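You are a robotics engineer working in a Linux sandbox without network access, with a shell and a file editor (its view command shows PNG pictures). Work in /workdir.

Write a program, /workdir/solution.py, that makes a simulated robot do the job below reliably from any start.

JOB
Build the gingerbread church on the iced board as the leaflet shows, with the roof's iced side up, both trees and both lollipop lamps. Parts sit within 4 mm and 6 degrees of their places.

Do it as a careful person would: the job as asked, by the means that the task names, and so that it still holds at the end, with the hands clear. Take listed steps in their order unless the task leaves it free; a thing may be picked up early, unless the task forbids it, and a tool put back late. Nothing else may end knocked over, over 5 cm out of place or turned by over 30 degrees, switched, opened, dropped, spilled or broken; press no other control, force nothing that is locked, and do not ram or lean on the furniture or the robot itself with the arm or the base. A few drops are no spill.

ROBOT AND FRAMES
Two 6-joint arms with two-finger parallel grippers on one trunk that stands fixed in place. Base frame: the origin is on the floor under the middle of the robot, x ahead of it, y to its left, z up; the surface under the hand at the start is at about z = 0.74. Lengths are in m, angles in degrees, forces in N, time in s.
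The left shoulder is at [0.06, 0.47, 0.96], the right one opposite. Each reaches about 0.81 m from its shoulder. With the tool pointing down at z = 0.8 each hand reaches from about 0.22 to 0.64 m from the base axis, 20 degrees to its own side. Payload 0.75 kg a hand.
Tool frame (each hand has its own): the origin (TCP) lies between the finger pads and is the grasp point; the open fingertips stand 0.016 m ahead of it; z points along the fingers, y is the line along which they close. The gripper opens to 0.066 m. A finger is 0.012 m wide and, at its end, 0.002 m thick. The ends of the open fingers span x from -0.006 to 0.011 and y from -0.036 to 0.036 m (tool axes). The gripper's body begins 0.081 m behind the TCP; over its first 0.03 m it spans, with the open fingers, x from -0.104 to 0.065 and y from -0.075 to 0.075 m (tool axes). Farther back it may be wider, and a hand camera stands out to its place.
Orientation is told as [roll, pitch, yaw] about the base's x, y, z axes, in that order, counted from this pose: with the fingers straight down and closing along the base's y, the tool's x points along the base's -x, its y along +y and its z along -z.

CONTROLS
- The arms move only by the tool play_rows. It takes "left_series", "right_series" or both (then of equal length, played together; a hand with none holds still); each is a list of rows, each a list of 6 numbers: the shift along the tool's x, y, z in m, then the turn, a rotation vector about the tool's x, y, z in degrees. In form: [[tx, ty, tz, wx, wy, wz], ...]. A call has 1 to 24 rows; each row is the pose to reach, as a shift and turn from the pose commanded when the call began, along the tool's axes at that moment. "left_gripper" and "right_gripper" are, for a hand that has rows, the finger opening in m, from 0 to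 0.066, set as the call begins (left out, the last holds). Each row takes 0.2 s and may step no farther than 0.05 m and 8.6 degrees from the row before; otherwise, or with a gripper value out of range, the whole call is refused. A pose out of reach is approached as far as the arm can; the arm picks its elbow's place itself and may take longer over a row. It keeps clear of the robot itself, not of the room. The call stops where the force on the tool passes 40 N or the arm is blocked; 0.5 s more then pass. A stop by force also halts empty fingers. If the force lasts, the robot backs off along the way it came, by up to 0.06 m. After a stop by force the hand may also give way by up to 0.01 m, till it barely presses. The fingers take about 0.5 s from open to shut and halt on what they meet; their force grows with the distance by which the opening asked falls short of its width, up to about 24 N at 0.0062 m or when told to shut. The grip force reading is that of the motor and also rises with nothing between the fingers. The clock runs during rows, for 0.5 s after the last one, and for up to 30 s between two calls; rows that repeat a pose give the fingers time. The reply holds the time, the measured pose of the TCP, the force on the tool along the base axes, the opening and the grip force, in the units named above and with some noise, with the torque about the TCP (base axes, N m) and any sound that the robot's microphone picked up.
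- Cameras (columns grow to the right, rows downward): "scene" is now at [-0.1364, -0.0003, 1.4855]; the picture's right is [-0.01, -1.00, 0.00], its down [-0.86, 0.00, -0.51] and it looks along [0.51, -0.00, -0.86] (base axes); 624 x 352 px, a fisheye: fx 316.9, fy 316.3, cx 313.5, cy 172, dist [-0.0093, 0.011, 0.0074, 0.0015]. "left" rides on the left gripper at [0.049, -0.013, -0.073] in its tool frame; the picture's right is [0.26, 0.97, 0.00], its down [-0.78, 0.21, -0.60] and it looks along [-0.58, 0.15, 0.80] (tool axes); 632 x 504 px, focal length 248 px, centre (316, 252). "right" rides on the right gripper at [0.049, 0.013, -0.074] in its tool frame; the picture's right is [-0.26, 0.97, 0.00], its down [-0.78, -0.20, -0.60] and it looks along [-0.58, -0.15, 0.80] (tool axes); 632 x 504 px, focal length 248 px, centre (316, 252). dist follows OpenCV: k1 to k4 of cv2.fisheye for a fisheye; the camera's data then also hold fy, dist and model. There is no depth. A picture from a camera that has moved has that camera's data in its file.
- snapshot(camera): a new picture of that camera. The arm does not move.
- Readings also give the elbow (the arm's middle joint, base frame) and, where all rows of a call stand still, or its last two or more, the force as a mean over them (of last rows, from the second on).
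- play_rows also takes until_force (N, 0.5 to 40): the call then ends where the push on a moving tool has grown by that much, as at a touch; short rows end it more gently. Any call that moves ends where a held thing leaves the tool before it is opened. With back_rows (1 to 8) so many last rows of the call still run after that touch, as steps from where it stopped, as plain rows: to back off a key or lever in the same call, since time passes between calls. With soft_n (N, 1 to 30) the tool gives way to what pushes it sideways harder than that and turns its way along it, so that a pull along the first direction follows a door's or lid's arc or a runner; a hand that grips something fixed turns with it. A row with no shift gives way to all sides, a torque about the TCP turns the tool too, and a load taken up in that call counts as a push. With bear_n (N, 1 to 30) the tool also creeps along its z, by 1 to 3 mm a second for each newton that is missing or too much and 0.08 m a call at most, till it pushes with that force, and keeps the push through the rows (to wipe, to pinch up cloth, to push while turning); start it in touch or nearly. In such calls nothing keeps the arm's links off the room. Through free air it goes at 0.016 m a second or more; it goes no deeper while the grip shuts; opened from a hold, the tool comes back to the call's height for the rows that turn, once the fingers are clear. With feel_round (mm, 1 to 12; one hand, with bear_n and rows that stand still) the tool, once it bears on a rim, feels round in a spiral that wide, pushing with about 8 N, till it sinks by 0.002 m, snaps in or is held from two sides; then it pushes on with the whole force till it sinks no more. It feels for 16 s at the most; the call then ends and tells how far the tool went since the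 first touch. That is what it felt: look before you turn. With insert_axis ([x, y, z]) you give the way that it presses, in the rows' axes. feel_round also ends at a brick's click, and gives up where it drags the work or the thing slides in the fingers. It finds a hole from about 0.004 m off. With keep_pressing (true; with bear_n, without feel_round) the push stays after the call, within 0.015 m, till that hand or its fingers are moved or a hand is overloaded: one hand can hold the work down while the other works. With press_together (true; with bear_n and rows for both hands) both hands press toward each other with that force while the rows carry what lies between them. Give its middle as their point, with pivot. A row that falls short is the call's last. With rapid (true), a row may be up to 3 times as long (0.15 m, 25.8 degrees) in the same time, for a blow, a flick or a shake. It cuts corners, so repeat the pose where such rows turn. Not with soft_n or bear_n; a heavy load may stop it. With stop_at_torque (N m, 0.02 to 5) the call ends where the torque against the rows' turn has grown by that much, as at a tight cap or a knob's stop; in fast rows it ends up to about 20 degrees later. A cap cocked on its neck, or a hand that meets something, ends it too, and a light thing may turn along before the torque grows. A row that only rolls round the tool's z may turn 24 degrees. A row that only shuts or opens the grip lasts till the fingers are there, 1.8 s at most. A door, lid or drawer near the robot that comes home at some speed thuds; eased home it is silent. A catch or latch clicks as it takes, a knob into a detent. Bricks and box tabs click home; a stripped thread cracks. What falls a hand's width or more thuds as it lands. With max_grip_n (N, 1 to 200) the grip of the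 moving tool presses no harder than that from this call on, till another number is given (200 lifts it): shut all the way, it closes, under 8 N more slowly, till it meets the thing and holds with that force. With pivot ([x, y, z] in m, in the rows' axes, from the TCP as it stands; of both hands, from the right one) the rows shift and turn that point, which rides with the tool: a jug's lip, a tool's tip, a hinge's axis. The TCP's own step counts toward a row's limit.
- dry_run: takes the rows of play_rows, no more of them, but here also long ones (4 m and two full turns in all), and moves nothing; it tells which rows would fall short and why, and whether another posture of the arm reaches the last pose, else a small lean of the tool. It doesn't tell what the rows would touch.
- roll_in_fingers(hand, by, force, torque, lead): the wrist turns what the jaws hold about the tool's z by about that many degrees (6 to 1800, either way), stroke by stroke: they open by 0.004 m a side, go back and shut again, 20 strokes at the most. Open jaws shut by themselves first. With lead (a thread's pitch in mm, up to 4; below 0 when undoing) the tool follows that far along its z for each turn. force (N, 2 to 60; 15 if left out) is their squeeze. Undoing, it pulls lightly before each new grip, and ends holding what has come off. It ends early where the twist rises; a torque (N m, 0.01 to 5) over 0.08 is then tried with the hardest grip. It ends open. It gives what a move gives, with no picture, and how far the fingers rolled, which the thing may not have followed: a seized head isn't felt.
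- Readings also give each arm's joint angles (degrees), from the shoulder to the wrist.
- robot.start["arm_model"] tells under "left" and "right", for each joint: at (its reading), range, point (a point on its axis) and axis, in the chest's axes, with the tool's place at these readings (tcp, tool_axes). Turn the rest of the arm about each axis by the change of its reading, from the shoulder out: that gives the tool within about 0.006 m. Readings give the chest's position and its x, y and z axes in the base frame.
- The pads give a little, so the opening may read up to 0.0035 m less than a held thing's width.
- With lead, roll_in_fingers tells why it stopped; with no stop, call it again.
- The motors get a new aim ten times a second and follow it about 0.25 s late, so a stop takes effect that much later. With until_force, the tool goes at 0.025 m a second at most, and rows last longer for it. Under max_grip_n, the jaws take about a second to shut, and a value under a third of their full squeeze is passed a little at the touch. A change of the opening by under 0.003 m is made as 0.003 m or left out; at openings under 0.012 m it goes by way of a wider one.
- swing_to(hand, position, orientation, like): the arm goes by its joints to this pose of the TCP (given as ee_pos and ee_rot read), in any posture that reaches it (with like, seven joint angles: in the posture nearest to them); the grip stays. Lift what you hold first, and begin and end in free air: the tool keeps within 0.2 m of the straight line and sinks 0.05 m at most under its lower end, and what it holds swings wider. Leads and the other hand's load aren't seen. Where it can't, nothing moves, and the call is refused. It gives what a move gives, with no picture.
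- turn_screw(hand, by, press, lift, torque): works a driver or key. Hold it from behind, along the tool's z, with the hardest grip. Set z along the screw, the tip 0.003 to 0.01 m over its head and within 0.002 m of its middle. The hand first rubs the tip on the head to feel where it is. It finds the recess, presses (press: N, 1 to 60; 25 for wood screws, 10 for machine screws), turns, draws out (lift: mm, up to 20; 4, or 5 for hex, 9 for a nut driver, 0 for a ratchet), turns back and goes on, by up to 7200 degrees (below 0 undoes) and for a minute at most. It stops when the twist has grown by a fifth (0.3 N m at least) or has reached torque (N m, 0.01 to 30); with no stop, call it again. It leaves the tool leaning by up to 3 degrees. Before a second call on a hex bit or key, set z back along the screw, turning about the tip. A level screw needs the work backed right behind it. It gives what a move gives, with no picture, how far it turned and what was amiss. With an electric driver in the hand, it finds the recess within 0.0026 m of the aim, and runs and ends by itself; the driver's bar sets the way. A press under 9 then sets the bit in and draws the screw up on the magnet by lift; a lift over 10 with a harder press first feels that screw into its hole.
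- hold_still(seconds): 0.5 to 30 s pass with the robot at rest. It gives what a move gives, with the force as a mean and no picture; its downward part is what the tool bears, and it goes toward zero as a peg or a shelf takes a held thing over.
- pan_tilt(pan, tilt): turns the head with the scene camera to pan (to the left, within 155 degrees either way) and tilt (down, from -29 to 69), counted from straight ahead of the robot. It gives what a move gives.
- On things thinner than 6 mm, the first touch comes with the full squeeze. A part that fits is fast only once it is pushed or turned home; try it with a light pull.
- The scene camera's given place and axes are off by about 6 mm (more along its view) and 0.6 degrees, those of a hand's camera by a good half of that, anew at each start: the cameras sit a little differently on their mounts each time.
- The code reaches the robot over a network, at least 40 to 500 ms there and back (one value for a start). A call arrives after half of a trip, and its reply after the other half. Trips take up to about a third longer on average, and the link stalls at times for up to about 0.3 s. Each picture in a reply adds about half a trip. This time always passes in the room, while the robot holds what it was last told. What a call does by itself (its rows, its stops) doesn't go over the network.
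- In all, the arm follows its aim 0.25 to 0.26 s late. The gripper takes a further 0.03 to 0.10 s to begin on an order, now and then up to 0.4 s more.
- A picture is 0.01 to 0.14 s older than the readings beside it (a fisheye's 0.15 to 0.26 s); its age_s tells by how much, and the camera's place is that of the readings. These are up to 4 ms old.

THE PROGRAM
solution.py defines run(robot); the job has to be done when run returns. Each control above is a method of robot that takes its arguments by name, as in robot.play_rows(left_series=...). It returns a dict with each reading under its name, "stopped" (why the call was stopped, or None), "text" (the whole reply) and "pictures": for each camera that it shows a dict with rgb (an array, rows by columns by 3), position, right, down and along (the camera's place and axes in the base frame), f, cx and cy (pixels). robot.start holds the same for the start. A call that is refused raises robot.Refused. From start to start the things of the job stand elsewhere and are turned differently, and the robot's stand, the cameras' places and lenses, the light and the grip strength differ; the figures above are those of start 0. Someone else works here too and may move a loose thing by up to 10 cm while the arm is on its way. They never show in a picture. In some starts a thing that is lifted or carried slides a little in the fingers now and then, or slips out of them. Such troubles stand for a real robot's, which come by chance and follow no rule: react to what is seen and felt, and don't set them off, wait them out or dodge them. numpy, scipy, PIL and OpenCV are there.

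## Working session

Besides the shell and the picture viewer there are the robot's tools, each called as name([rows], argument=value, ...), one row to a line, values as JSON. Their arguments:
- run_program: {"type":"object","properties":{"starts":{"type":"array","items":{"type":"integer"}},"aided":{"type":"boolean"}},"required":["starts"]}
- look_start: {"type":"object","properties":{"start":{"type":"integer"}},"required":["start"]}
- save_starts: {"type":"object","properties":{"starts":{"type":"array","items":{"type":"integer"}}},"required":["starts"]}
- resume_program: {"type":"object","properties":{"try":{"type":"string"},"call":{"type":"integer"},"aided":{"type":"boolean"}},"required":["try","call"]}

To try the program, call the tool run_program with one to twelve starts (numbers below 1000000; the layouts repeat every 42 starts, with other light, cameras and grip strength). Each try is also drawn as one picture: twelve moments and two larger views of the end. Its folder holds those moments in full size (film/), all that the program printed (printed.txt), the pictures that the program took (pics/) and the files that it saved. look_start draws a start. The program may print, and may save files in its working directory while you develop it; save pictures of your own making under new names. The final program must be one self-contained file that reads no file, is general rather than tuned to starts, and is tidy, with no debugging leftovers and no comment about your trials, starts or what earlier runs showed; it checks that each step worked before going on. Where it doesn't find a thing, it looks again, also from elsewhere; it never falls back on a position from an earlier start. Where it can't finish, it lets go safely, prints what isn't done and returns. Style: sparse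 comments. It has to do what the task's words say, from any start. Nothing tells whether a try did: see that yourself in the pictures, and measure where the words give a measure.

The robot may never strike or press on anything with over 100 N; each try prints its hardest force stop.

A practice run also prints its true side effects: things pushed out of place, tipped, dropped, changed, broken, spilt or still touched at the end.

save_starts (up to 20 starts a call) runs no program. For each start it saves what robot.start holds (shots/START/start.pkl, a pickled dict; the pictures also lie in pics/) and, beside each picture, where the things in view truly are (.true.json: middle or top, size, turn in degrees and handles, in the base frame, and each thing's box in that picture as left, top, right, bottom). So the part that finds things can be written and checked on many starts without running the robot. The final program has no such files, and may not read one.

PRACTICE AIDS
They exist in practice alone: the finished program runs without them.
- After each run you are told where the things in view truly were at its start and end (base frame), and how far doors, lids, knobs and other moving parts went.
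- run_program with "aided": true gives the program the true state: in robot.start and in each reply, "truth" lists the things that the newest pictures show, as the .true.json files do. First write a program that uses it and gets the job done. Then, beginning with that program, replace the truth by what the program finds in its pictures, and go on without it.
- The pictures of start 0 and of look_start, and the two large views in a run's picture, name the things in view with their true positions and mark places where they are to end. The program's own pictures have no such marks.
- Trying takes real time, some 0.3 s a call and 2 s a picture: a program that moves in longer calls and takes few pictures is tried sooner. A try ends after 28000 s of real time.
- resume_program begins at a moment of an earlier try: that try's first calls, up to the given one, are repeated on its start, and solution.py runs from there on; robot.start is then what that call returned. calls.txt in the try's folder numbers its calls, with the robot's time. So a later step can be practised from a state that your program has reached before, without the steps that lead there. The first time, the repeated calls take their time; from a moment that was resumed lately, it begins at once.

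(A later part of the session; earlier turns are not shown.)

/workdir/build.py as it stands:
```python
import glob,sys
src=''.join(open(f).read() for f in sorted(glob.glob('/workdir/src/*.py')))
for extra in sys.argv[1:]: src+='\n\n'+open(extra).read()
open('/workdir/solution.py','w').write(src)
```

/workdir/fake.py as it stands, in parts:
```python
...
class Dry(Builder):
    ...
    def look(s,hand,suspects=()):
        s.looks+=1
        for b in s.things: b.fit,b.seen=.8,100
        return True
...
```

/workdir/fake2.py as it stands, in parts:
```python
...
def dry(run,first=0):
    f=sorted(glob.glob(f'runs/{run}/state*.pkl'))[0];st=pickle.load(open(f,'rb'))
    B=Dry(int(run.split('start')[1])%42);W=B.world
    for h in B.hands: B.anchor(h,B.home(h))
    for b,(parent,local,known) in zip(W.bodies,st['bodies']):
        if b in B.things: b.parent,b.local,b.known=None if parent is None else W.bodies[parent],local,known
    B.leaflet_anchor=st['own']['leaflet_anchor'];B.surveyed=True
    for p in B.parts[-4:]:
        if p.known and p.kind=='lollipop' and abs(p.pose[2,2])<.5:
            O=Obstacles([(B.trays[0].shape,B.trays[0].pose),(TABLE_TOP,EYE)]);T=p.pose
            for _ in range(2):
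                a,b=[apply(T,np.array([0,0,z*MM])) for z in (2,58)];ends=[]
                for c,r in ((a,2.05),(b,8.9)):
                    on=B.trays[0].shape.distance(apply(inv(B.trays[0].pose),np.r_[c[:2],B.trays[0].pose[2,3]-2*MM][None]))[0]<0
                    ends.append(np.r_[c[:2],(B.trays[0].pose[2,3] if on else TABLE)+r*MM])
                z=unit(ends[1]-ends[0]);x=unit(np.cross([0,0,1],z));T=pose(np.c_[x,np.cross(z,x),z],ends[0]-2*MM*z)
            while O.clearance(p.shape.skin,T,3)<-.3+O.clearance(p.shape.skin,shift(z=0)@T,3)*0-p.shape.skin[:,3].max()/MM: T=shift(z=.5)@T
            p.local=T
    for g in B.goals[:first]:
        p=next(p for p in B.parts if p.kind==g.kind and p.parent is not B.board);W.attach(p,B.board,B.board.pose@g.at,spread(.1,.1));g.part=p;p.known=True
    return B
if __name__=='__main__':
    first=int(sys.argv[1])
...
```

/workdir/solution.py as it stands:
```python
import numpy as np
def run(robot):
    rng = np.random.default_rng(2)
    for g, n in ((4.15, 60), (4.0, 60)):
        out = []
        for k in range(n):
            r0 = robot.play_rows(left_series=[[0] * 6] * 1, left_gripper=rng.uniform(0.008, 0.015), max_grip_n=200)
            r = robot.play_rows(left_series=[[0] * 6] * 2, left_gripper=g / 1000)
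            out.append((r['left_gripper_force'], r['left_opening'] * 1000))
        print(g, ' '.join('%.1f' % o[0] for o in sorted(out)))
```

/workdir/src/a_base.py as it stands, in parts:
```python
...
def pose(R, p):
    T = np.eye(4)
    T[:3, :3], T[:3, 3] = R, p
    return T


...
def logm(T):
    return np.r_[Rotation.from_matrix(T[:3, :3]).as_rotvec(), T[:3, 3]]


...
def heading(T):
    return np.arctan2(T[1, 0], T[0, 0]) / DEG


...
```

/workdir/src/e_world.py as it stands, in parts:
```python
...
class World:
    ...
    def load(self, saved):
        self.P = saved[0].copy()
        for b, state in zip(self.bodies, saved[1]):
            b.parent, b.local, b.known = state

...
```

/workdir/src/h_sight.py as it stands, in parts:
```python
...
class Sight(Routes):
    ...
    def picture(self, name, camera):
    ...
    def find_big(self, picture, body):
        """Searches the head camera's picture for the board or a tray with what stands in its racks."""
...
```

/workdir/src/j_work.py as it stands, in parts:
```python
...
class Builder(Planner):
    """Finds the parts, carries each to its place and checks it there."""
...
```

```bash
cd /workdir && cat lg.sh && cat dbg.py && ls runs/051_start52 | head -30 && K='.' W=170 ./lg.sh 051_start52 85 262 | cut -c1-170 | head -150
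```

```text
#!/bin/bash
# lg.sh RUN from to : compact log; K=regex of bodies to keep in look lines
awk -v a=${2:-0} -v b=${3:-99999} '$1>=a && $1<=b' runs/$1/log.txt | grep -v uncertainty | sed -E 's/ +/ /g; s/^ ?([0-9]+) [0-9]+ [0-9]+/\1/; s/\[ /[/g' | python3 -c "
import sys,re,os
K=os.environ.get('K')
for l in sys.stdin:
    l=l.rstrip()
    if K and ' look ' in l: l=' '.join(w for w in l.split() if ':' not in w or re.match(K,w))
    l=re.sub(r'(-?\d+\.\d) (-?\d+\.\d) (-?\d+\.\d) deg\] f',r'] f',l).replace(' mm ]',']')
    print(l[:int(os.environ.get('W',150))])"
import pickle, time, traceback, base64, zlib, sys
LOG = open('log.txt', 'w')
STOP_AFTER, STATE, SKIP = 99, None, ()
#OPTIONS
np.set_printoptions(suppress=True, linewidth=220, precision=2)


class Tap:
    def __init__(s, robot):
        s.robot, s.start, s.Refused, s.n, s.truth, s.clock, s.t0 = robot, robot.start, robot.Refused, 0, [], 0, time.time()

    def __getattr__(s, name):
        def call(**k):
            s.n += 1
            r = getattr(s.robot, name)(**k)
            s.truth, s.clock = r.get('truth', s.truth) if name == 'snapshot' else s.truth, r.get('clock', s.clock)
            if r['stopped'] or 'sound' in r or 'out of reach' in r['text']:
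                say('!!', name, r['stopped'], r.get('sound'), [l for l in r['text'].split('\n') if not l.startswith(('left_', 'right_', 'chest', 'head', 'clock', 'left joints', 'right joints'))], r['left_ee_pos'], r['right_ee_pos'])
            return r
        return call


def say(*a):
    print('%4d %5.0f %4.0f' % (TAP.n, TAP.clock, time.time() - TAP.t0), *a, file=LOG, flush=True)


def six(T):
    d = logm(T)
    return '[%5.1f %5.1f %5.1f mm %5.1f %5.1f %5.1f deg]' % (*d[3:] / MM, *d[:3] / DEG)


def traced(name, show):
    inner = getattr(Builder, name)

    def outer(s, *a, **k):
        t = time.time()
        try:
            r = inner(s, *a, **k)
        except Failed as e:
            say('FAILED in', name, e)
            raise
        text = show(s, r, *a, **k)
        if text:
            say(name, text, '(%.1fs)' % (time.time() - t) if time.time() - t > 4 else '')
        return r
    setattr(Builder, name, outer)


def show_look(s, picture, hand, *a, **k):
    if picture is None:
        return 'REJECTED %.2f' % s.world.agreement()
    seen = [b for b in s.things if b.seen]
    found = s.world.outlines(picture, hand.camera, seen, 3)
    im = cv2.resize(np.clip(picture.rgb, 0, 255).astype(np.uint8), None, fx=2, fy=2, interpolation=cv2.INTER_CUBIC)
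    for o in found.values():
        for p, w in zip(o.pixels, o.match(np.zeros(len(o.hue)), 0.9)[1]):
            cv2.circle(im, tuple(((p * 2 + .5) * 16).round().astype(int)), 14, (0, 255, 255) if w > .4 else (255, 0, 255), -1, cv2.LINE_AA, 4)
    cv2.imwrite('v%04d.jpg' % TAP.n, im[::-1, ::-1, ::-1], [cv2.IMWRITE_JPEG_QUALITY, 80])
    short = lambda b: ''.join(w[:2] for w in b.kind.split()) + str(s.things.index(b))
    return hand.side[0] + ' ' + ' '.join('%s:%.0f/%d' % (short(b), 100 * b.fit, b.seen) for b in seen)


def true_error(s, b):
    d = [(np.array(t['centre']) - b.middle, t.get('tilt'), t['yaw']) for t in TAP.truth if t['name'].split()[-1] == b.kind.split()[-1]]
    d = min(d, key=lambda x: norm(x[0])) if d else None
    return '%s tilt %s yaw %s' % ((d[0] / MM).round(1), d[1], d[2]) if d and norm(d[0]) < 0.05 else '-'


def checkpoint(s):
    W, ix = s.world, lambda b: None if b is None else s.world.bodies.index(b)
    state = dict(n=TAP.n, P=W.P, bodies=[(ix(b.parent), b.local, b.known) for b in W.bodies], parts=[ix(g.part) for g in ALL_GOALS],
                 hands=[({k: v for k, v in vars(h).items() if isinstance(v, (np.ndarray, int, float))}, ix(h.held), h.joints.q) for h in s.hands],
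                 own={k: v for k, v in vars(s).items() if k in ('gains', 'leaflet_anchor', 'surveyed')},
                 start={**{k: v for k, v in TAP.start.items() if '_ee_' in k}, 'pictures': {c: {**p, 'rgb': p['rgb'].shape} if not isinstance(p['rgb'], tuple) else p for c, p in TAP.start['pictures'].items()}})
    for p in state['start']['pictures'].values():
        p['rgb'] = p['rgb'] if isinstance(p['rgb'], tuple) else p['rgb'].shape
    pickle.dump(state, open('state%04d.pkl' % TAP.n, 'wb'))
    say('checkpoint', TAP.n)


def restore(s, state):
    W = s.world
    W.P, TAP.n = state['P'], state['n']
    for b, (parent, local, known) in zip(W.bodies, state['bodies']):
        b.parent, b.local, b.known = None if parent is None else W.bodies[parent], local, known
    for g, k in zip(ALL_GOALS, state['parts']):
        g.part = None if k is None else W.bodies[k]
    for h, (values, held, q) in zip(s.hands, state['hands']):
        vars(h).update({k: v for k, v in values.items() if np.shape(v) == np.shape(getattr(h, k))})
        h.held, h.joints.q = None if held is None else W.bodies[held], q
    vars(s).update(state['own'])


def part_off(s, hand):
    goal, release = s.now
    B, got = s.board.pose, hand.held.pose @ inv(release)
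    want = B @ goal.target((got - B @ goal.target())[2, 3] / MM)
    return six(pose(B[:3, :3].T @ got[:3, :3] @ want[:3, :3].T @ B[:3, :3], B[:3, :3].T @ (got - want)[:3, 3]))


def show_line(s, ok, hand, T, *a, **k):
    e = pose((hand.tool.pose @ inv(T))[:3, :3], (hand.tool.pose - T)[:3, 3])
    extra = 'part ' + part_off(s, hand) if hand.held and getattr(s, 'now', None) else ''
    return '%s off %s f %s %s' % (hand.side[0], six(e), np.array(s.reply[hand.side + '_ft_force']), extra)


inner_seat, inner_install = Builder.seat, Builder.install


def seat(s, goal, hand, release, **k):
    s.now = goal, release
    try:
        return inner_seat(s, goal, hand, release, **k)
    finally:
        s.now = None


def install(s, goal):
    k = ALL_GOALS.index(goal)
    checkpoint(s)
    if k >= STOP_AFTER:
        raise SystemExit
    say('=====', k, goal.kind)
    inner_install(s, goal)
    if goal.part:
        say('placed', k, goal.kind, six(inv(goal.at) @ goal.part.local), 'true-est', true_error(s, goal.part))


Builder.seat, Builder.install = seat, install
traced('look', show_look)
traced('line', show_line)
def show_sink(s, r, hand, mm):
    goal, release = s.now
    return 'part %s step %.1f f %s' % (part_off(s, hand), mm, np.array(s.reply[hand.side + '_ft_force']))


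traced('sink', show_sink)
traced('peck', lambda s, r, goal, hand, place, top, bottom: '%s %s %s' % (goal.kind, top, 'through' if r else 'CAUGHT'))
traced('grip', lambda s, r, hand, opening, *a, **k: '%s %s -> %.1f %.1f N' % (hand.side[0], opening, hand.opening, hand.force))
traced('hunt', lambda s, r, b, *a, **k: '%s %s %.2f %s %s' % (b.kind, b.middle.round(3) * 1000, b.fit, b.pose[:3, 2], true_error(s, b)) if r else '')
traced('plan', lambda s, r, part, goal: ' > '.join('%s %s dir %s' % (h.side[0], (G[:3, 3] / MM).round(0), G[:3, 2]) for h, G, w, at in r[0]) + ' release ' + six(r[1]))
traced('take', lambda s, r, hand, part, G, w: '%s %s' % (part.kind, six(inv(G) @ inv(part.local))))
traced('survey', lambda s, r: ' '.join('\n   %s %s %s' % (h.side, h.joints.local / DEG, six(inv(h.mount) @ h.camera.local)) for h in s.hands) + ' '.join('\n   %s %s %s' % (b.kind, b.known, b.middle.round(4) * 1000) for b in [s.board] + s.parts[-4:]))
traced('confirm', lambda s, r, b, *a, **k: '%s %s true-est %s' % (b.kind, r, true_error(s, b)))
traced('straighten', lambda s, r, g: '%s %s' % (g.kind, g.part and six(inv(g.at) @ g.part.local)))
traced('anchor', lambda s, r, h, q: '%s adrift %s off %s' % (h.side, h.adrift, (h.joints.q - q) / DEG))
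traced('inspect', lambda s, r: 'done')
traced('seat', lambda s, r, *a, **k: '')
traced('lose', lambda s, r, b: b.kind)
traced('search', lambda s, r, b: b.kind)
traced('measure_held', lambda s, r, hand, *a, **k: '%s in hand %s true-est %s' % (hand.held.kind, six(inv(hand.held.local)), true_error(s, hand.held)))
traced('carry', lambda s, r, *a: '')
traced('close_on', lambda s, r, *a: '')
traced('uncertainty', lambda s, r, e: '%.2f' % r)
traced('draw_board_near', lambda s, r: '%s %.1f' % (s.board.pose[:3, 3] * 1000, heading(s.board.pose)))


inner_follow, MOVES = Motion.follow, []


def follow(s, hand, path, *a, **k):
    q0 = hand.joints.q.copy()
    inner_follow(s, hand, path, *a, **k)
    if sys._getframe(1).f_code.co_name == 'peck':
        say('line', show_line(s, 0, hand, forward(hand.side, path[-1])))
    MOVES.append((TAP.n, hand.side, q0, np.array(path) - hand.joints.local, hand.command.copy(), hand.joints.q.copy(), hand.held and hand.held.kind))


Motion.follow = follow


def run(robot):
    global TAP, ALL_GOALS
    TAP = Tap(robot)
    state = STATE and pickle.loads(zlib.decompress(base64.b64decode(STATE)))
    if state:
        TAP.start = {**state['start'], 'pictures': {c: {**p, 'rgb': np.zeros(p['rgb'], np.uint8)} for c, p in state['start']['pictures'].items()}}
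    builder = Builder(TAP)
    ALL_GOALS = list(builder.goals)
    builder.goals = [g for k, g in enumerate(ALL_GOALS) if k not in SKIP]
    try:
        if state:
            restore(builder, state)
            builder.survey = builder.draw_board_near = lambda: None
        try:
            builder.build()
        except Failed as e:
            print('Giving up:', e)
        builder.finish()
        for k, g in enumerate(ALL_GOALS):
            if g.part:
                say('final', k, g.kind, six(inv(g.at) @ g.part.local), 'miss %.2f' % g.miss())
        if TAP.truth:
            for name in ('scene', 'left', 'right'):
                TAP.snapshot(camera=name)
                say('truth', name, TAP.truth)
    except SystemExit:
        pass
    except Exception:
        say(traceback.format_exc())
        print(traceback.format_exc()[-600:])
    pickle.dump(MOVES, open('moves.pkl', 'wb'))
    say('end', [h.joints.local / DEG for h in builder.hands])
    print('calls', TAP.n, 'real %.0f s' % (time.time() - TAP.t0), 'cpu %.0f' % time.process_time())
calls.txt
film
film.png
log.txt
moves.pkl
pics
printed.txt
solution.py
state0225.pkl
v0010.jpg
v0012.jpg
v0014.jpg
v0016.jpg
v0018.jpg
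v0020.jpg
v0023.jpg
v0036.jpg
v0038.jpg
v0040.jpg
v0043.jpg
v0045.jpg
v0048.jpg
v0051.jpg
v0055.jpg
v0058.jpg
v0060.jpg
v0062.jpg
v0064.jpg
v0066.jpg
v0069.jpg
87 look r ritr2:51/42 cr18:28/113 sp20:23/100
89 look r ritr2:22/255 lotowa10:29/168 lotowa11:27/99 cr18:59/92 ca19:10/44 sp20:19/101
89 confirm cross False true-est - (16.3s)
89 lose cross
91 look r bo0:25/116 ritr2:48/179 ca19:67/182
93 look r bo0:16/34 ritr2:50/90 ca19:74/188
93 confirm cap True true-est - (8.1s)
96 look l bo0:59/430 letr1:69/62 nawa4:81/60 caca9:74/157 lo21:74/111 lo22:74/108
96 confirm lollipop True true-est [39.1 24.8 0.8] tilt 90 yaw -32.0 (6.3s)
98 look l bo0:71/187 letr1:69/113 ca19:32/108 lo21:80/120 lo22:71/128
99 grip l 20 -> 19.6 0.1 N
100 line l off [0.4 -0.3 0.5] f [1.7 0.2 2.4]
101 line l off [0.8 -1.0 1.4] f [1. 1.1 2.3]
102 grip l 2.9 -> 4.2 5.2 N
102 take lollipop [-1.3 -0.0 0.4 mm 0.0 -0.1 0.0 deg] (6.4s)
103 line l off [0.3 -0.2 -0.1] f [-0.6 1. -3.2]
106 line l off [-0.2 -0.5 -0.1] f [0.5 -0.1 2. ]
106 lose lollipop
107 grip l 7.3999999999999995 -> 6.4 0.0 N
108 grip l 20 -> 20.4 0.1 N
109 line l off [-0.6 -0.1 -0.7] f [0.5 -0.1 -3.4]
111 look l letr1:73/93 nawa4:53/33 ga5:72/65 ga6:77/225 ropa7:76/87 ropa8:72/183
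111 hunt lollipop [409. 613. 747.] 0.81 [-0.98 0.17 0.06] -
113 look l letr1:75/112 ga6:78/124 ropa7:85/22 ropa8:65/107 lo22:77/115
116 look l ga6:83/179 ropa7:80/35 ropa8:73/205 lo22:78/100
116 confirm lollipop True true-est - (8.7s)
116 search lollipop (15.1s)
119 look l bo0:69/372 letr1:81/60 nawa3:84/121 lotowa10:81/115
120 grip l 34 -> 34.0 0.1 N
121 line l off [-0.7 1.0 -0.7] f [0.3 0.2 1.4]
122 line l off [-0.5 0.6 0.4] f [-1.4 0.9 2.5]
123 grip l 0 -> 17.8 16.5 N
124 line l off [2.6 -0.0 0.3] f [2.2 -3.1 -4. ]
126 grip l 40 -> 39.8 0.0 N
127 line l off [-0.4 0.7 -0.2] f [0.8 0.1 -4.4]
128 look l bo0:69/269 letr1:71/45 nawa3:81/87 lo21:76/108
129 draw_board_near [354.27 140.51 750.18] -88.3 (65.2s)
131 look r ritr2:25/263 lotowa10:10/291 lotowa11:13/274 uptowa12:4/120 uptowa13:26/115 uptrha17:16/125 (6.4s)
133 look r ritr2:45/443 lotowa10:21/84 lotowa11:67/176 uptowa12:63/190 uptrha17:80/151
133 confirm lower tower wall False true-est [-3. 11.9 -1.1] tilt 0 yaw 0.0 (12.8s)
133 lose lower tower wall
135 look r ritr2:23/192 uptowa12:20/244 uptowa13:79/67 uptrha17:21/81
137 look r ritr2:48/222 lotowa10:21/143 uptowa12:22/242 uptowa13:75/275 uptrha17:10/105
137 confirm upper tower wall True true-est [-0.6 11.2 -0.6] tilt 0 yaw 0.0 (10.1s)
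139 look r ritr2:36/350 lotowa10:31/96 uptowa12:65/217 uptowa13:55/276
139 confirm upper tower wall True true-est [-7.5 12. -0.8] tilt 0 yaw 0.0
141 look r ritr2:34/282 lotowa10:69/255 uptowa12:17/127
143 look r bo0:2/115 ritr2:29/41 lotowa10:11/334
145 look r ritr2:15/66 lotowa10:12/339
145 confirm lower tower wall False true-est [-3.3 10.6 -4.6] tilt 0 yaw 0.0 (11.6s)
145 lose lower tower wall
147 look r ritr2:37/219 uptowa12:19/88 uptrha17:13/143 ca19:23/105 sp20:74/104
149 look r ca19:16/82 sp20:78/120
149 confirm spire True true-est - (8.2s)
151 look r ritr2:39/273 uptowa12:5/115 uptowa13:6/90 uptrha17:8/128 ca19:6/50 sp20:12/97
153 look r ritr2:24/349 uptowa12:41/128 uptowa13:8/239 uptrha17:13/90 sp20:20/23
155 look r ritr2:31/248 uptowa12:6/146 uptowa13:6/162 uptrha17:6/140 sp20:12/110
155 confirm upper tree half False true-est [-15.3 19.1 -0.1] tilt 0 yaw 0.0 (14.2s)
155 lose upper tree half
157 look r bo0:15/110 ca19:69/201
157 confirm cap True true-est - (4.4s)
157 draw_board_near [354.23 140.45 750.18] -88.3
161 look l bo0:61/435 ca19:56/35
161 confirm board True true-est [7.4 0.7 -0.4] tilt 0 yaw -88.0 (5.6s)
164 look r ritr2:36/549 uptowa12:45/239 uptowa13:35/253 sp20:6/97 (14.0s)
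166 look r ritr2:30/632 uptowa12:10/90 uptowa13:12/105 (22.8s)
168 look r ritr2:35/625 uptowa12:22/27 uptowa13:17/253 ca19:8/87 (7.9s)
168 confirm right tray False true-est - (59.4s)
173 look r ritr2:37/604 uptowa12:57/172 uptowa13:30/224 ca19:7/52 (12.0s)
175 look r ritr2:41/684 uptowa12:66/91 uptowa13:43/302 ca19:7/93 (12.4s)
177 look r ritr2:39/602 uptowa12:31/62 uptowa13:20/230 ca19:2/25 (7.6s)
177 confirm right tray False true-est - (41.9s)
180 look r ritr2:31/137 uptowa12:8/62 uptowa13:11/267
182 look r ritr2:24/388 uptowa12:10/114 uptowa13:17/298 sp20:17/81 (4.0s)
184 look r ritr2:37/453 uptowa12:9/77 uptowa13:13/221
184 confirm upper tower wall False true-est [1.5 4.7 0.8] tilt 0 yaw 0.0 (19.8s)
184 lose upper tower wall
186 look r ritr2:28/793 uptowa12:54/216 ca19:10/117 sp20:71/93
186 confirm spire True true-est - (4.6s)
188 look r bo0:18/327 ritr2:31/453 ca19:71/237 sp20:10/27
188 confirm cap True true-est - (6.4s)
188 draw_board_near [324.57 137.34 750.07] -88.3
191 look r bo0:27/19 ritr2:42/725 uptowa12:27/225 ca19:52/107
193 look r bo0:22/398 ritr2:40/660 uptowa12:30/254 ca19:28/36 sp20:15/48 (9.3s)
195 look r bo0:55/17 ritr2:35/623 uptowa12:31/98 ca19:17/83 (17.4s)
195 confirm right tray False true-est - (39.1s)
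200 look r ritr2:37/658 uptowa12:36/246 sp20:7/36 (23.3s)
202 look r ritr2:37/365 uptowa12:29/142 ca19:20/125 sp20:24/72 (15.9s)
205 look r ritr2:30/546 uptowa12:41/204 (17.5s)
205 confirm right tray False true-est - (81.0s)
207 look r ritr2:39/414 uptowa12:20/263 (26.7s)
209 look r ritr2:36/401 uptowa12:39/248 (31.1s)
211 look r ritr2:34/422 uptowa12:26/239 (9.4s)
211 confirm upper tower wall False true-est [2. -2.2 -0.6] tilt 0 yaw 0.0 (92.0s)
211 lose upper tower wall
214 anchor right adrift False off [-1.77 -0.47 -0.1 -0.66 0.53 0.26]
215 look r ritr2:49/355 sp20:4/105
217 look r ritr2:49/96 ca19:22/81 sp20:3/96
219 look r ritr2:49/176 ca19:13/171 sp20:8/106
219 confirm spire False true-est - (25.4s)
219 lose spire
221 look r bo0:7/184 ritr2:19/62 ca19:14/178
223 look r bo0:7/202 ritr2:4/25 ca19:14/184 (4.1s)
225 look r bo0:6/182 ritr2:15/23 ca19:13/195
225 confirm cap False true-est - (20.2s)
225 lose cap
225 checkpoint 225
225 ===== 0 gable
225 plan l [3. 0. 99.] dir [-0. -0. -1.] release [0.0 0.0 0.0 mm 0.0 0.0 -0.0 deg]
229 look l letr1:23/165 nawa3:2/136 nawa4:6/128 ga5:9/220 ga6:9/248 ropa8:4/23 lo22:5/100 (11.2s)
229 FAILED in close_on the gable is not where it was
229 FAILED in take the gable is not where it was
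229 FAILED in carry the gable is not where it was
232 look l bo0:8/547 letr1:19/78 nawa3:2/111 lo21:2/116 (4.1s)
234 look l bo0:8/603 letr1:23/85 nawa3:3/158 (5.4s)
236 look l bo0:7/512 (15.3s)
236 confirm board False true-est - (37.4s)
241 look l bo0:63/324 letr1:23/225 nawa3:4/214 nawa4:12/237 ga5:26/238 ropa7:9/143 caca9:17/120 lo21:5/88 (4.7s)
241 confirm board True true-est [5.5 -0.5 -0.3] tilt 0 yaw -103.0 (10.5s)
243 look l bo0:65/20 letr1:21/216 nawa3:2/73 nawa4:12/246 ga5:18/282 ga6:21/87 ropa7:5/316 ropa8:18/253 caca9:10/93 lo21:0/25 (15.0s)
245 look l bo0:39/19 letr1:64/129 nawa3:2/244 nawa4:12/179 ga5:14/312 ga6:13/304 ropa7:5/125 caca9:8/84 lo21:0/21 (10.5s)
245 confirm left tray False true-est - (38.2s)
250 look l letr1:71/209 nawa3:82/175 nawa4:82/49 ga5:82/265 ga6:80/237 ropa7:70/391 ropa8:77/215 caca9:78/81 (9.0s)
250 confirm left tray True true-est - (14.2s)
253 look r ritr2:45/739 (10.5s)
255 look r ritr2:44/770
257 look r ritr2:45/719 (6.3s)
257 confirm right tray False true-est - (36.6s)
260 Traceback (most recent call last):
260 end [array([-0.1 , -0.17, 0.4 , -0.44, 0.56, 1.25]), array([-1.25, -0.22, 0.86, -1.35, 0.42, -5.64])]
```

```bash
cd /workdir && K='.' W=200 ./lg.sh 051_start52 0 88; grep -n -i -E 'stop|force|thud' runs/051_start52/calls.txt | head; cat runs/051_start52/printed.txt | head -30
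```

```text
1 anchor left adrift False off [-0.2 0.43 -0.46 0.11 -0.16 -0.2 ]
2 anchor right adrift False off [0.08 0.72 -0.69 0.03 0.37 0.28]
10 look l letr1:74/182 nawa3:83/164 nawa4:84/138 ga5:83/183 ga6:83/215 ropa7:66/92 ropa8:69/198 caca9:68/36 (9.0s)
12 look l bo0:65/79 letr1:71/202 nawa4:79/222 ga5:80/231 ga6:80/227 ropa7:67/300 ropa8:63/142 caca9:73/115 (8.5s)
12 hunt lollipop [320. 318. 752.] 0.81 [-0.53 -0.85 0.08] [3.5 -0.7 5.2] tilt 90 yaw -32.0 (8.3s)
12 hunt lollipop [286. 293. 753.] 0.77 [-0.22 0.97 0.02] [37.2 23.5 3.6] tilt 90 yaw -32.0 (4.3s)
14 look l letr1:57/199 nawa3:83/11 ga5:78/122 ga6:81/222 ropa7:78/159 ropa8:62/214 caca9:69/127 lo21:77/47
16 look l bo0:62/624 letr1:78/116 nawa3:83/254 nawa4:84/135 lotrha14:60/33 (5.6s)
18 look l bo0:64/628 letr1:68/53 nawa3:84/11 nawa4:82/29 caca9:69/19 lotrha14:30/138 lo21:77/124 lo22:72/77
20 look l bo0:67/708 letr1:74/81 nawa3:81/138 nawa4:80/145 caca9:63/17 lotowa10:61/110
23 look r ritr2:66/289 lotowa10:76/277 lotowa11:71/248 uptowa12:77/142 uptowa13:81/232 lotrha14:79/28 lotrha15:79/120 uptrha16:77/85 uptrha17:68/22 (12.6s)
25 look REJECTED 0.14
27 look REJECTED 0.21
29 look REJECTED 0.19
31 look REJECTED 0.18
33 look REJECTED 0.16
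36 look r bo0:20/285 ritr2:29/248 lotowa10:7/151 lotowa11:10/66 uptowa12:3/19 lotrha14:5/107 lotrha15:15/167
36 hunt cap [304. -56. 758.] 0.77 [0.03 -0.04 1. ] - (6.4s)
38 look r bo0:18/70 ritr2:49/12 lotrha14:12/19 ca19:69/224 (7.7s)
40 look r bo0:18/85 lotrha14:13/43 ca19:70/211
40 confirm cap True true-est - (16.8s)
40 search cap (29.9s)
43 look r ritr2:22/309 lotowa10:9/290 lotowa11:21/254 uptowa12:37/197 lotrha14:10/119 lotrha15:12/121 uptrha16:17/77 cr18:13/57 ca19:18/169
43 hunt spire [317. -200. 786.] 0.74 [-0.03 0.09 1. ] -
45 look r ritr2:30/157 uptowa13:51/37 lotrha14:1/12 uptrha16:15/132 uptrha17:31/128 cr18:11/88 ca19:2/30 sp20:58/106 (4.7s)
48 look r cr18:38/77 ca19:30/69 sp20:66/140
51 look r ritr2:13/153 uptowa13:3/41 uptrha16:7/160 uptrha17:41/27 cr18:13/71 sp20:74/112
51 confirm spire True true-est - (18.4s)
51 search spire (28.6s)
51 survey
55 look l bo0:63/610
55 confirm board True true-est [7.7 0.7 -0.3] tilt 0 yaw -90.0 (4.9s)
58 look r ritr2:57/349 lotowa10:59/56 lotowa11:62/200 uptowa12:70/214 uptowa13:70/114 lotrha14:59/117 lotrha15:56/115 uptrha16:46/90 uptrha17:60/62
58 confirm right tray True true-est - (5.7s)
60 look r ritr2:49/249 lotowa10:49/300 lotowa11:54/359 uptowa12:62/83 uptowa13:40/82 lotrha14:25/82 lotrha15:70/90 uptrha16:25/91 uptrha17:17/88 cr18:45/38 sp20:12/92
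62 look r ritr2:39/289 lotowa10:70/16 lotowa11:20/114 uptowa12:20/308 uptowa13:32/58 lotrha15:17/117 uptrha16:13/143 uptrha17:13/121 cr18:34/102 sp20:9/110
64 look r ritr2:29/402 lotowa10:51/85 lotowa11:63/101 uptowa12:62/245 uptowa13:55/133 lotrha14:22/122 lotrha15:26/143 uptrha16:37/133 uptrha17:52/77
64 confirm upper tree half False true-est [-8.3 18.8 -0.1] tilt 0 yaw 0.0 (15.5s)
64 lose upper tree half
66 look r ritr2:33/350 uptowa12:37/119 uptowa13:39/167 lotrha14:18/140 lotrha15:26/72 uptrha17:14/79 cr18:7/71 ca19:17/108 sp20:73/111
69 look r cr18:49/34 ca19:21/180 sp20:66/122
72 look r ritr2:25/242 uptowa12:31/53 uptowa13:25/255 uptrha17:17/137 cr18:16/68 sp20:79/125
72 confirm spire True true-est - (16.9s)
74 look r ritr2:18/334 lotowa10:27/189 lotowa11:28/63 uptowa12:32/156 uptowa13:30/88 lotrha14:5/99 lotrha15:19/76 uptrha17:23/36 ca19:11/170
76 look r ritr2:17/236 lotowa11:48/105 uptowa12:35/205 uptowa13:33/103 lotrha14:69/178 lotrha15:24/117 uptrha17:8/59 ca19:6/271
76 confirm lower tree half False true-est [-5.1 7.7 1. ] tilt 0 yaw 0.0 (12.1s)
76 lose lower tree half
78 look r ritr2:16/365 lotowa11:16/213 uptowa12:22/56 lotrha15:74/155 uptrha17:31/93 cr18:15/61 ca19:8/73 sp20:4/13
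80 look r ritr2:40/438 lotowa10:21/198 lotowa11:4/172 uptowa12:19/237 uptowa13:6/14 lotrha15:37/167 uptrha17:58/152 sp20:12/36
82 look r ritr2:27/401 lotowa11:23/365 uptowa12:27/318 uptowa13:27/187 lotrha15:25/172 cr18:25/106 sp20:7/92
82 confirm lower tree half False true-est [1.3 8.7 0.8] tilt 0 yaw 0.0 (15.8s)
82 lose lower tree half
84 look r ritr2:41/214 uptowa12:15/184 uptowa13:6/140 uptrha17:10/95 cr18:69/94 sp20:10/122
87 look r ritr2:51/42 cr18:28/113 sp20:23/100
Trying again: the gable is not where it was
rom_above
    if self.find_big(self.picture('scene', self.head), body):
       ~~~~~~~~~~~~~^^^^^^^^^^^^^^^^^^^^^^^^^^^^^^^^^^^^^^^^
  File "solution.py", line 1216, in find_big
    points, T, spans = template(standing), shift(500, 300 if body is self.trays[0] else -100, 748), (220, 330, 36)
                       ~~~~~~~~^^^^^^^^^^
  File "solution.py", line 1149, in template
    return (np.concatenate([apply(T, SHAPES[kind].core[:24]) for kind, T in items]),
            ~~~~~~~~~~~~~~^^^^^^^^^^^^^^^^^^^^^^^^^^^^^^^^^^^^^^^^^^^^^^^^^^^^^^^^^
ValueError: need at least one array to concatenate

calls 260 real 1061 s cpu 374
```

View /workdir/runs/051_start52/film.png

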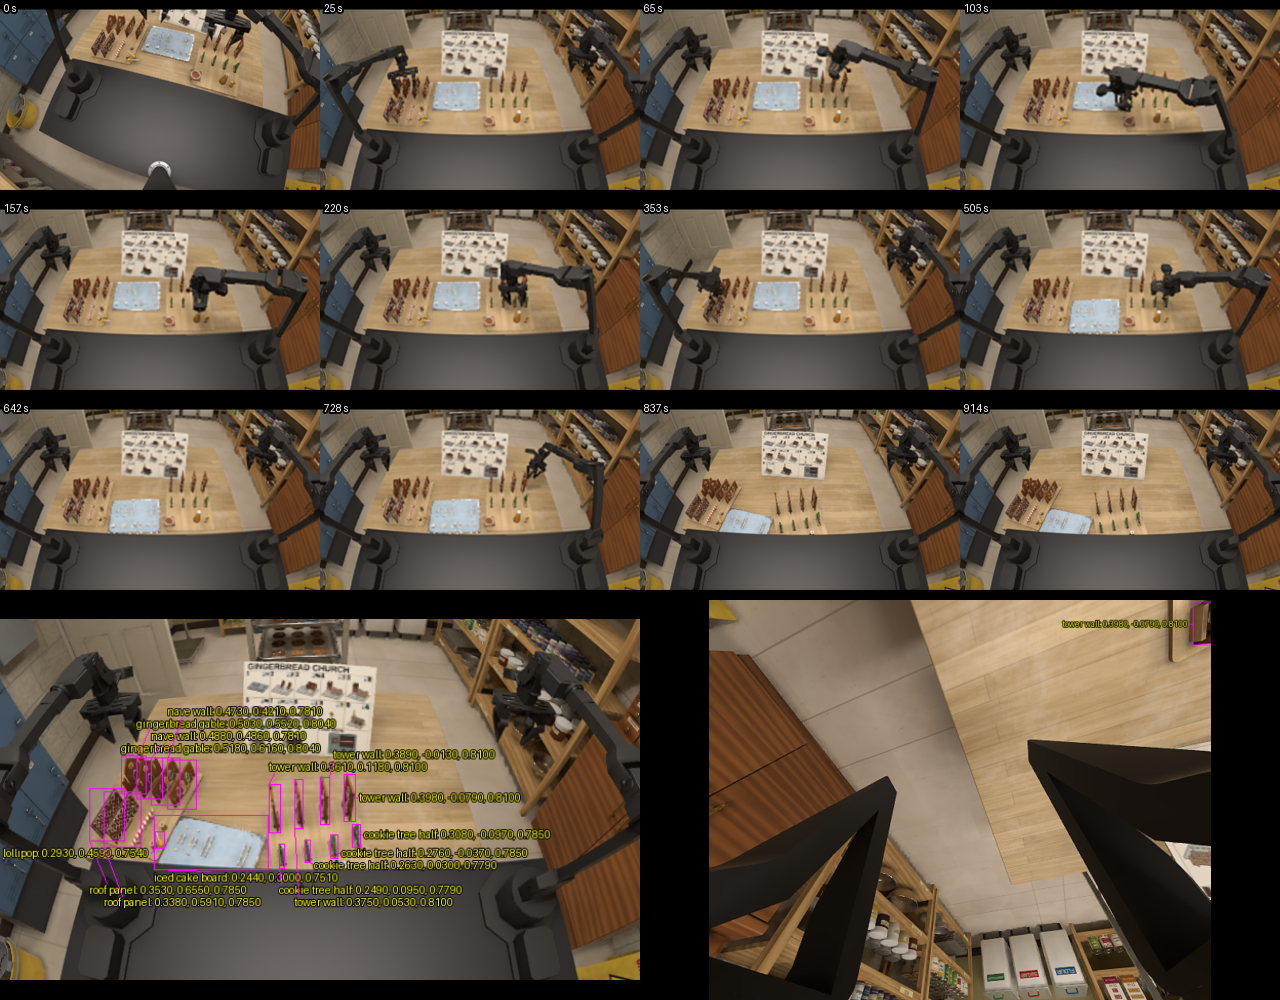

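```bash
cd /workdir && grep -A7 ' survey' runs/051_start52/log.txt | cut -c1-200; sed -n 20,36p runs/051_start52/calls.txt | cut -c1-150; sed -n 208,220p runs/051_start52/calls.txt | cut -c1-250; ls runs/051_start52/pics | head -30; cat rp.py; cat sh.py
```

```text
  51   159  227 survey 
   left [-0.23 -0.11  0.32 -0.42  0.62  1.27] [ -0.8   2.4  -3.2 mm   0.2   0.1   0.1 deg] 
   right [-1.24 -0.64  1.74 -1.42 -0.73 -6.55] [ -8.6  -1.3   7.3 mm  -0.0   0.6   0.9 deg]
   board True [466.3 138.2 751.3] 
   cap True [306.4 -53.6 751.1] 
   spire True [ 297.8 -203.2  784.1] 
   lollipop True [318.1 315.8 757.1] 
   lollipop True [283.3 292.8 754.3] (227.2s)
20 54.6 s snapshot
21 60.1 s play_rows
22 65.3 s play_rows
23 65.7 s snapshot
24 74.1 s play_rows
25 74.5 s snapshot
26 79.3 s play_rows
27 79.7 s snapshot
28 84.2 s play_rows
29 84.6 s snapshot
30 88.5 s play_rows
31 88.8 s snapshot
32 91.9 s play_rows
33 92.3 s snapshot
34 98.0 s play_rows
35 103.2 s play_rows
36 103.5 s snapshot
208 728.0 s play_rows
209 728.4 s snapshot
210 747.6 s play_rows
211 748.0 s snapshot
212 759.3 s play_rows
213 761.8 s play_rows
214 762.9 s swing_to
215 763.2 s snapshot
216 767.9 s play_rows
217 768.3 s snapshot
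218 772.2 s play_rows
219 772.6 s snapshot
220 777.2 s play_rows
000_left.json
000_left.png
000_right.json
000_right.png
000_scene.json
000_scene.png
005_scene.json
005_scene.png
007_scene.json
007_scene.png
009_scene.json
009_scene.png
012_left.json
012_left.png
015_left.json
015_left.png
018_left.json
018_left.png
021_left.json
021_left.png
024_left.json
024_left.png
027_left.json
027_left.png
032_right.json
032_right.png
035_right.json
035_right.png
038_right.json
038_right.png
"""Offline access to a run's pictures with the world of a checkpoint."""
from dev import *
import json
class Still:
    class Refused(Exception): pass
def builder(run,n):
    st=pickle.load(open(f'runs/{run}/state{n:04d}.pkl','rb'));R=Still()
    R.start={**st['start'],'pictures':{c:{**p,'rgb':np.zeros(p['rgb'],np.uint8)} for c,p in st['start']['pictures'].items()}}
    B=Builder(R);W=B.world;W.P=st['P'].copy()
    for b,(parent,local,known) in zip(W.bodies,st['bodies']): b.parent,b.local,b.known=None if parent is None else W.bodies[parent],local,known
    for g,k in zip(B.goals,st['parts']): g.part=None if k is None else W.bodies[k]
    for h,(values,held,q) in zip(B.hands,st['hands']):
        vars(h).update({k:v for k,v in values.items() if np.shape(v)==np.shape(getattr(h,k))});h.held,h.joints.q=None if held is None else W.bodies[held],q
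    vars(B).update(st['own']);B.run=run
    calls=[l.split() for l in open(f'runs/{run}/calls.txt')];ids=[int(c[0]) for c in calls if 'snapshot' in c[-1]]
    B.files=dict(zip(ids,[f for f in sorted(glob.glob(f'runs/{run}/pics/*.json'),key=lambda f:int(os.path.basename(f).split('_')[0])) if '/000_' not in f and 'true' not in f]))
    B.moves=pickle.load(open(f'runs/{run}/moves.pkl','rb'))
    return B
def shot(B,n):
    f=B.files[n];d=json.load(open(f));d['rgb']=load(f[:-4]+'png');side=f[:-5].split('_')[-1];hand=B.hands[SIDES.index(side)]
    for m in B.moves:
        if m[0]<=n: B.hands[SIDES.index(m[1])].joints.q=m[5]
    B.robot.snapshot=lambda camera:{'pictures':{camera:d}}
    return hand
import sys,glob
from tools import *
run=sorted(glob.glob('runs/%s*'%sys.argv[1]))[0];sc=float(sys.argv[2]);n=int(sys.argv[3])
ims=[]
for a in sys.argv[4:]:
    a,*crop=a.split(':')
    if a.isdigit(): a=str(min((int(f[-8:-4]) for f in glob.glob(f'{run}/v*.jpg')),key=lambda k:abs(k-int(a))))
    f=(glob.glob(f'{run}/v{int(a):04d}.jpg') if a.isdigit() else glob.glob(f'{run}/**/{a}*',recursive=True))[0];im=load(f)
    if '/pics/' in f and 'scene' not in f: im=im[::-1,::-1]
    if crop: x,y,w,h=map(int,crop[0].split(','));im=im[y:y+h,x:x+w]
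    ims.append(label(cv2.resize(np.ascontiguousarray(im),None,fx=sc,fy=sc,interpolation=cv2.INTER_AREA if sc<1 else cv2.INTER_CUBIC),a))
save('tmp/a.png',grid(ims,n))
```

View /workdir/runs/051_start52/v0023.jpg

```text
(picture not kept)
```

```bash
cd /workdir && python3 build.py && cat dev.py | head -30; cat tools.py | head -40; ls runs/051_start52/pics | grep -v true | grep json | head -24 | tr '\n' ' '; cat runs/051_start52/pics/000_right.json | head -c 600
```

```text
import sys,pickle,time,glob,os
os.environ['OMP_NUM_THREADS']='1'
for f in sorted(glob.glob('/workdir/src/*.py')): exec(compile(open(f).read(),f,'exec'))
from tools import snaps,save,grid,label,log,start,truth,load
np.set_printoptions(suppress=True,linewidth=200,precision=2)
def draw(pic,found,scale=1,flip=True):
    im=cv2.resize(np.clip(pic.rgb,0,255).astype(np.uint8),None,fx=scale,fy=scale,interpolation=cv2.INTER_CUBIC)
    for o in found.values():
        for p,ww in zip(o.pixels,getattr(o,'weight',np.ones(len(o.pixels)))): cv2.circle(im,tuple((((p+.5)*scale-.5)*16).round().astype(int)),int(6*scale),(0,255,255) if ww>.4 else (255,0,255),-1,cv2.LINE_AA,4)
    return np.ascontiguousarray(im[::-1,::-1]) if flip else im
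def true_layout(s):
    t=truth(s);g=lambda n:[x for x in t if x['name']==n]
    nv=sorted(g('nave wall'),key=lambda x:x['centre'][1])[0];tw=sorted(g('tower wall'),key=lambda x:-x['centre'][1]);b=g('iced cake board')[0]
    d=np.array(tw[0]['centre'])-tw[3]['centre'];yaw=np.arctan2(-d[0],d[1])/DEG
    P=lambda c,y:shift(c[0]*1e3,c[1]*1e3,748)@turn('z',y)
    return {'left tray':P(nv['centre'],nv['yaw']),'right tray':P(tw[0]['centre'],yaw),'board':shift(z=2)@P(b['centre'],b['yaw'])}
import json,pickle,numpy as np,cv2
def truth(s):
    th={}
    for c in ['scene','left','right']:
        for t in json.load(open(f'shots/{s}/pics/000_{c}.true.json'))['things']:
            th[(t['name'],tuple(t['centre']))]=t
    return [th[k] for k in sorted(th)]
def start(s): return pickle.load(open(f'shots/{s}/start.pkl','rb'))
def save(name,rgb): cv2.imwrite(name,np.ascontiguousarray(rgb[...,::-1]))
def grid(ims,n):
    h=max(i.shape[0] for i in ims);w=max(i.shape[1] for i in ims)
    rows=(len(ims)+n-1)//n
    o=np.zeros((rows*h,n*w,3),np.uint8)
    for k,i in enumerate(ims):
        o[k//n*h:k//n*h+i.shape[0],k%n*w:k%n*w+i.shape[1]]=i
    return o
def label(im,t):
    im=np.ascontiguousarray(im).copy();cv2.putText(im,str(t),(5,20),0,0.6,(0,0,0),3);cv2.putText(im,str(t),(5,20),0,0.6,(255,255,0),1);return im
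def load(f): return cv2.imread(f)[...,::-1]
def sheet(files,out,n=3,rot=True,scale=1):
    ims=[]
    for f in files:
        im=load(f)
        if rot and 'scene' not in f: im=im[::-1,::-1]
        if scale!=1: im=cv2.resize(np.ascontiguousarray(im),None,fx=scale,fy=scale,interpolation=cv2.INTER_CUBIC)
        ims.append(label(im,f.split('/')[-1]))
    save(out,grid(ims,n))
def log(run): return pickle.load(open(f'runs/{run}/log.pkl','rb'))
def snaps(run): return [(e[1],e[2],e[3]['pictures'][e[1]],e[3]) for e in log(run) if e[0]=='snap']
def show(S,ids,out,n=3,scale=1):
    save(out,grid([label(cv2.resize(np.ascontiguousarray(S[i][2]['rgb'][::-1,::-1]),None,fx=scale,fy=scale,interpolation=cv2.INTER_CUBIC),f'{i} {S[i][1]}') for i in ids],n))
000_left.json 000_right.json 000_scene.json 005_scene.json 007_scene.json 009_scene.json 012_left.json 015_left.json 018_left.json 021_left.json 024_left.json 027_left.json 032_right.json 035_right.json 038_right.json 040_right.json 043_right.json 046_right.json 050_right.json 054_right.json 057_right.json 061_right.json 064_right.json 068_right.json {"position": [0.2284, -0.07, 1.1427], "right": [0.2513, 0.9677, -0.0204], "down": [0.7818, -0.1906, 0.5937], "along": [0.5705, -0.1651, -0.8045], "f": 248.3, "cx": 316.0, "cy": 252.0, "age_s": 0.04}
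```

```bash
cd /workdir && cat > sv.py <<'EOF'
"""Replays a run's survey from its pictures."""
from dev import *
import json
def pics(run):
    calls=[l.split() for l in open(f'runs/{run}/calls.txt')];ids=[int(c[0]) for c in calls if 'snapshot' in c[-1]]
    return dict(zip(ids,[f for f in sorted(glob.glob(f'runs/{run}/pics/*.json'),key=lambda f:int(os.path.basename(f).split('_')[0])) if '/000_' not in f and 'true' not in f]))
def rd(f):
    d=json.load(open(f));d['rgb']=load(f[:-4]+'png');return d
def fresh(run):
    class R:
        class Refused(Exception): pass
    st=pickle.load(open(sorted(glob.glob(f'runs/{run}/state*.pkl'))[0],'rb'))
    R.start={**st['start'],'pictures':{c:{**p,'rgb':np.zeros(p['rgb'],np.uint8)} for c,p in st['start']['pictures'].items()}}
    return Builder(R)
def feed(B,f):
    d=rd(f);B.robot.snapshot=lambda camera:{'pictures':{camera:d}};return f[:-5].split('_')[-1]
def fits(B): return ' '.join('%s:%.0f/%d'%(''.join(w[:2] for w in b.kind.split()),100*b.fit,b.seen) for b in B.things if b.seen)
if __name__=='__main__':
    run=sys.argv[1];P=pics(run);B=fresh(run);big=[*B.trays,B.board]
    for n,f in P.items():
        if n>int(sys.argv[2]): break
        side=feed(B,f)
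        if side=='scene':
            ok=B.find_big(B.picture('scene',B.head),big[0]);print(n,big[0].kind,ok,big[0].pose[:3,3]*1000,heading(big[0].pose))
            if ok: big.pop(0)
        else:
            h=B.hands[SIDES.index(side)];r=B.look(h)
            print(n,side,r is not None,fits(B),'\n    ',h.joints.local/DEG,logm(inv(h.mount)@h.camera.local)*[1/DEG,1/DEG,1/DEG,1e3,1e3,1e3],[(b.pose[:3,3]*1000).round(1).tolist()+[round(heading(b.pose),1)] for b in (*B.trays,B.board)])
EOF
python3 sv.py 051_start52 33; grep -h -o '"name": "tower wall", "centre": [^]]*\]' runs/051_start52/pics/00[579]_scene.true.json 2>/dev/null | head; ls runs/051_start52/pics | grep true | head -3; ls shots
```

```text
4 left tray True [511.5 337.  748. ] 2.0000000000000004
6 right tray True [524. -60. 748.] -1.0
8 board True [474.  147.5 750. ] -90.0
10 left True letr:74/182 nawa:83/164 nawa:84/138 ga:83/183 ga:83/215 ropa:66/92 ropa:69/198 caca:68/36 
     [ 0.23 -0.19 -0.12 -0.72  1.33 -0.39] [ 0.03 -0.   -0.02  0.25  0.38 -0.65] [[508.9, 331.5, 748.0, np.float64(1.8)], [524.0, -60.0, 748.0, np.float64(-1.0)], [474.0, 147.5, 750.0, np.float64(-90.0)]]
12 left True bo:66/80 letr:71/210 nawa:79/219 ga:80/235 ga:80/229 ropa:66/303 ropa:64/141 caca:74/118 
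     [ 0.5  -0.06 -0.2  -0.52  1.17  1.25] [ 0.08 -0.04  0.03 -0.63  0.8  -1.27] [[507.8, 332.2, 748.0, np.float64(0.3)], [524.0, -60.0, 748.0, np.float64(-1.0)], [471.1, 142.1, 750.0, np.float64(-89.3)]]
14 left True letr:57/198 nawa:83/10 ga:78/125 ga:81/222 ropa:78/159 ropa:62/214 caca:69/125 
     [ 0.45 -0.18  0.01 -0.47  1.01  1.25] [ 0.13  0.02  0.07 -0.88  1.19 -1.52] [[507.5, 332.4, 748.0, np.float64(0.3)], [524.0, -60.0, 748.0, np.float64(-1.0)], [470.6, 142.4, 750.0, np.float64(-89.4)]]
16 left True bo:62/630 letr:78/116 nawa:83/255 nawa:84/136 lotrha:63/34 
     [ 0.66 -0.19  0.17 -0.4   0.86  1.2 ] [ 0.23  0.03  0.08 -0.87  1.3  -2.31] [[507.2, 334.3, 748.0, np.float64(0.5)], [527.4, -85.3, 748.0, np.float64(1.2)], [471.2, 144.3, 750.0, np.float64(-89.3)]]
18 left True bo:65/624 letr:68/52 nawa:84/11 nawa:82/29 caca:69/19 lotrha:29/121 
     [ 0.69 -0.08  0.22 -0.49  0.75  1.28] [ 0.16  0.1   0.14 -0.97  2.01 -3.  ] [[507.7, 334.2, 748.0, np.float64(0.5)], [527.6, -85.1, 748.0, np.float64(1.2)], [471.6, 144.3, 750.0, np.float64(-89.3)]]
20 left True bo:67/706 letr:74/82 nawa:81/138 nawa:80/145 caca:60/17 lotowa:62/110 
     [ 0.27 -0.15  0.32 -0.46  0.67  1.26] [ 0.22  0.09  0.14 -0.97  1.98 -3.02] [[506.3, 331.0, 748.0, np.float64(0.1)], [523.7, -71.4, 748.0, np.float64(7.7)], [468.9, 141.3, 750.0, np.float64(-89.7)]]
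23 right True ritr:67/291 lotowa:76/274 lotowa:71/240 uptowa:77/146 uptowa:81/234 lotrha:81/37 lotrha:79/112 uptrha:79/83 uptrha:68/23 
     [-2.52  0.47  0.32 -0.09 -0.78 -8.99] [-0.02  0.31  0.13 -4.21 -1.39  2.21] [[504.9, 327.1, 748.0, np.float64(-0.5)], [518.4, -75.3, 748.0, np.float64(6.8)], [465.7, 137.9, 750.0, np.float64(-90.2)]]
25 right False ritr:35/319 lotowa:6/203 uptowa:5/230 uptowa:10/188 lotrha:15/84 lotrha:5/70 uptrha:5/96 
     [-2.52  0.47  0.32 -0.09 -0.78 -8.99] [-0.02  0.31  0.13 -4.21 -1.39  2.21] [[504.9, 327.1, 748.0, np.float64(-0.5)], [518.4, -75.3, 748.0, np.float64(6.8)], [465.7, 137.9, 750.0, np.float64(-90.2)]]
27 right False ritr:40/263 lotowa:47/333 lotowa:19/244 uptowa:6/145 lotrha:25/92 lotrha:24/103 uptrha:16/88 uptrha:8/89 cr:21/74 
     [-2.52  0.47  0.32 -0.09 -0.78 -8.99] [-0.02  0.31  0.13 -4.21 -1.39  2.21] [[504.9, 327.1, 748.0, np.float64(-0.5)], [518.4, -75.3, 748.0, np.float64(6.8)], [465.7, 137.9, 750.0, np.float64(-90.2)]]
29 right False bo:18/573 
     [-2.52  0.47  0.32 -0.09 -0.78 -8.99] [-0.02  0.31  0.13 -4.21 -1.39  2.21] [[504.9, 327.1, 748.0, np.float64(-0.5)], [518.4, -75.3, 748.0, np.float64(6.8)], [465.7, 137.9, 750.0, np.float64(-90.2)]]
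31 right False bo:17/587 
     [-2.52  0.47  0.32 -0.09 -0.78 -8.99] [-0.02  0.31  0.13 -4.21 -1.39  2.21] [[504.9, 327.1, 748.0, np.float64(-0.5)], [518.4, -75.3, 748.0, np.float64(6.8)], [465.7, 137.9, 750.0, np.float64(-90.2)]]
33 right False bo:17/553 
     [-2.52  0.47  0.32 -0.09 -0.78 -8.99] [-0.02  0.31  0.13 -4.21 -1.39  2.21] [[504.9, 327.1, 748.0, np.float64(-0.5)], [518.4, -75.3, 748.0, np.float64(6.8)], [465.7, 137.9, 750.0, np.float64(-90.2)]]
0
1
10
11
12
13
14
15
16
17
18
19
2
20
21
22
23
24
25
26
27
28
29
3
30
31
32
33
34
35
36
37
38
39
4
40
41
42
43
44
45
46
47
48
49
5
6
7
8
84
85
86
87
9
```

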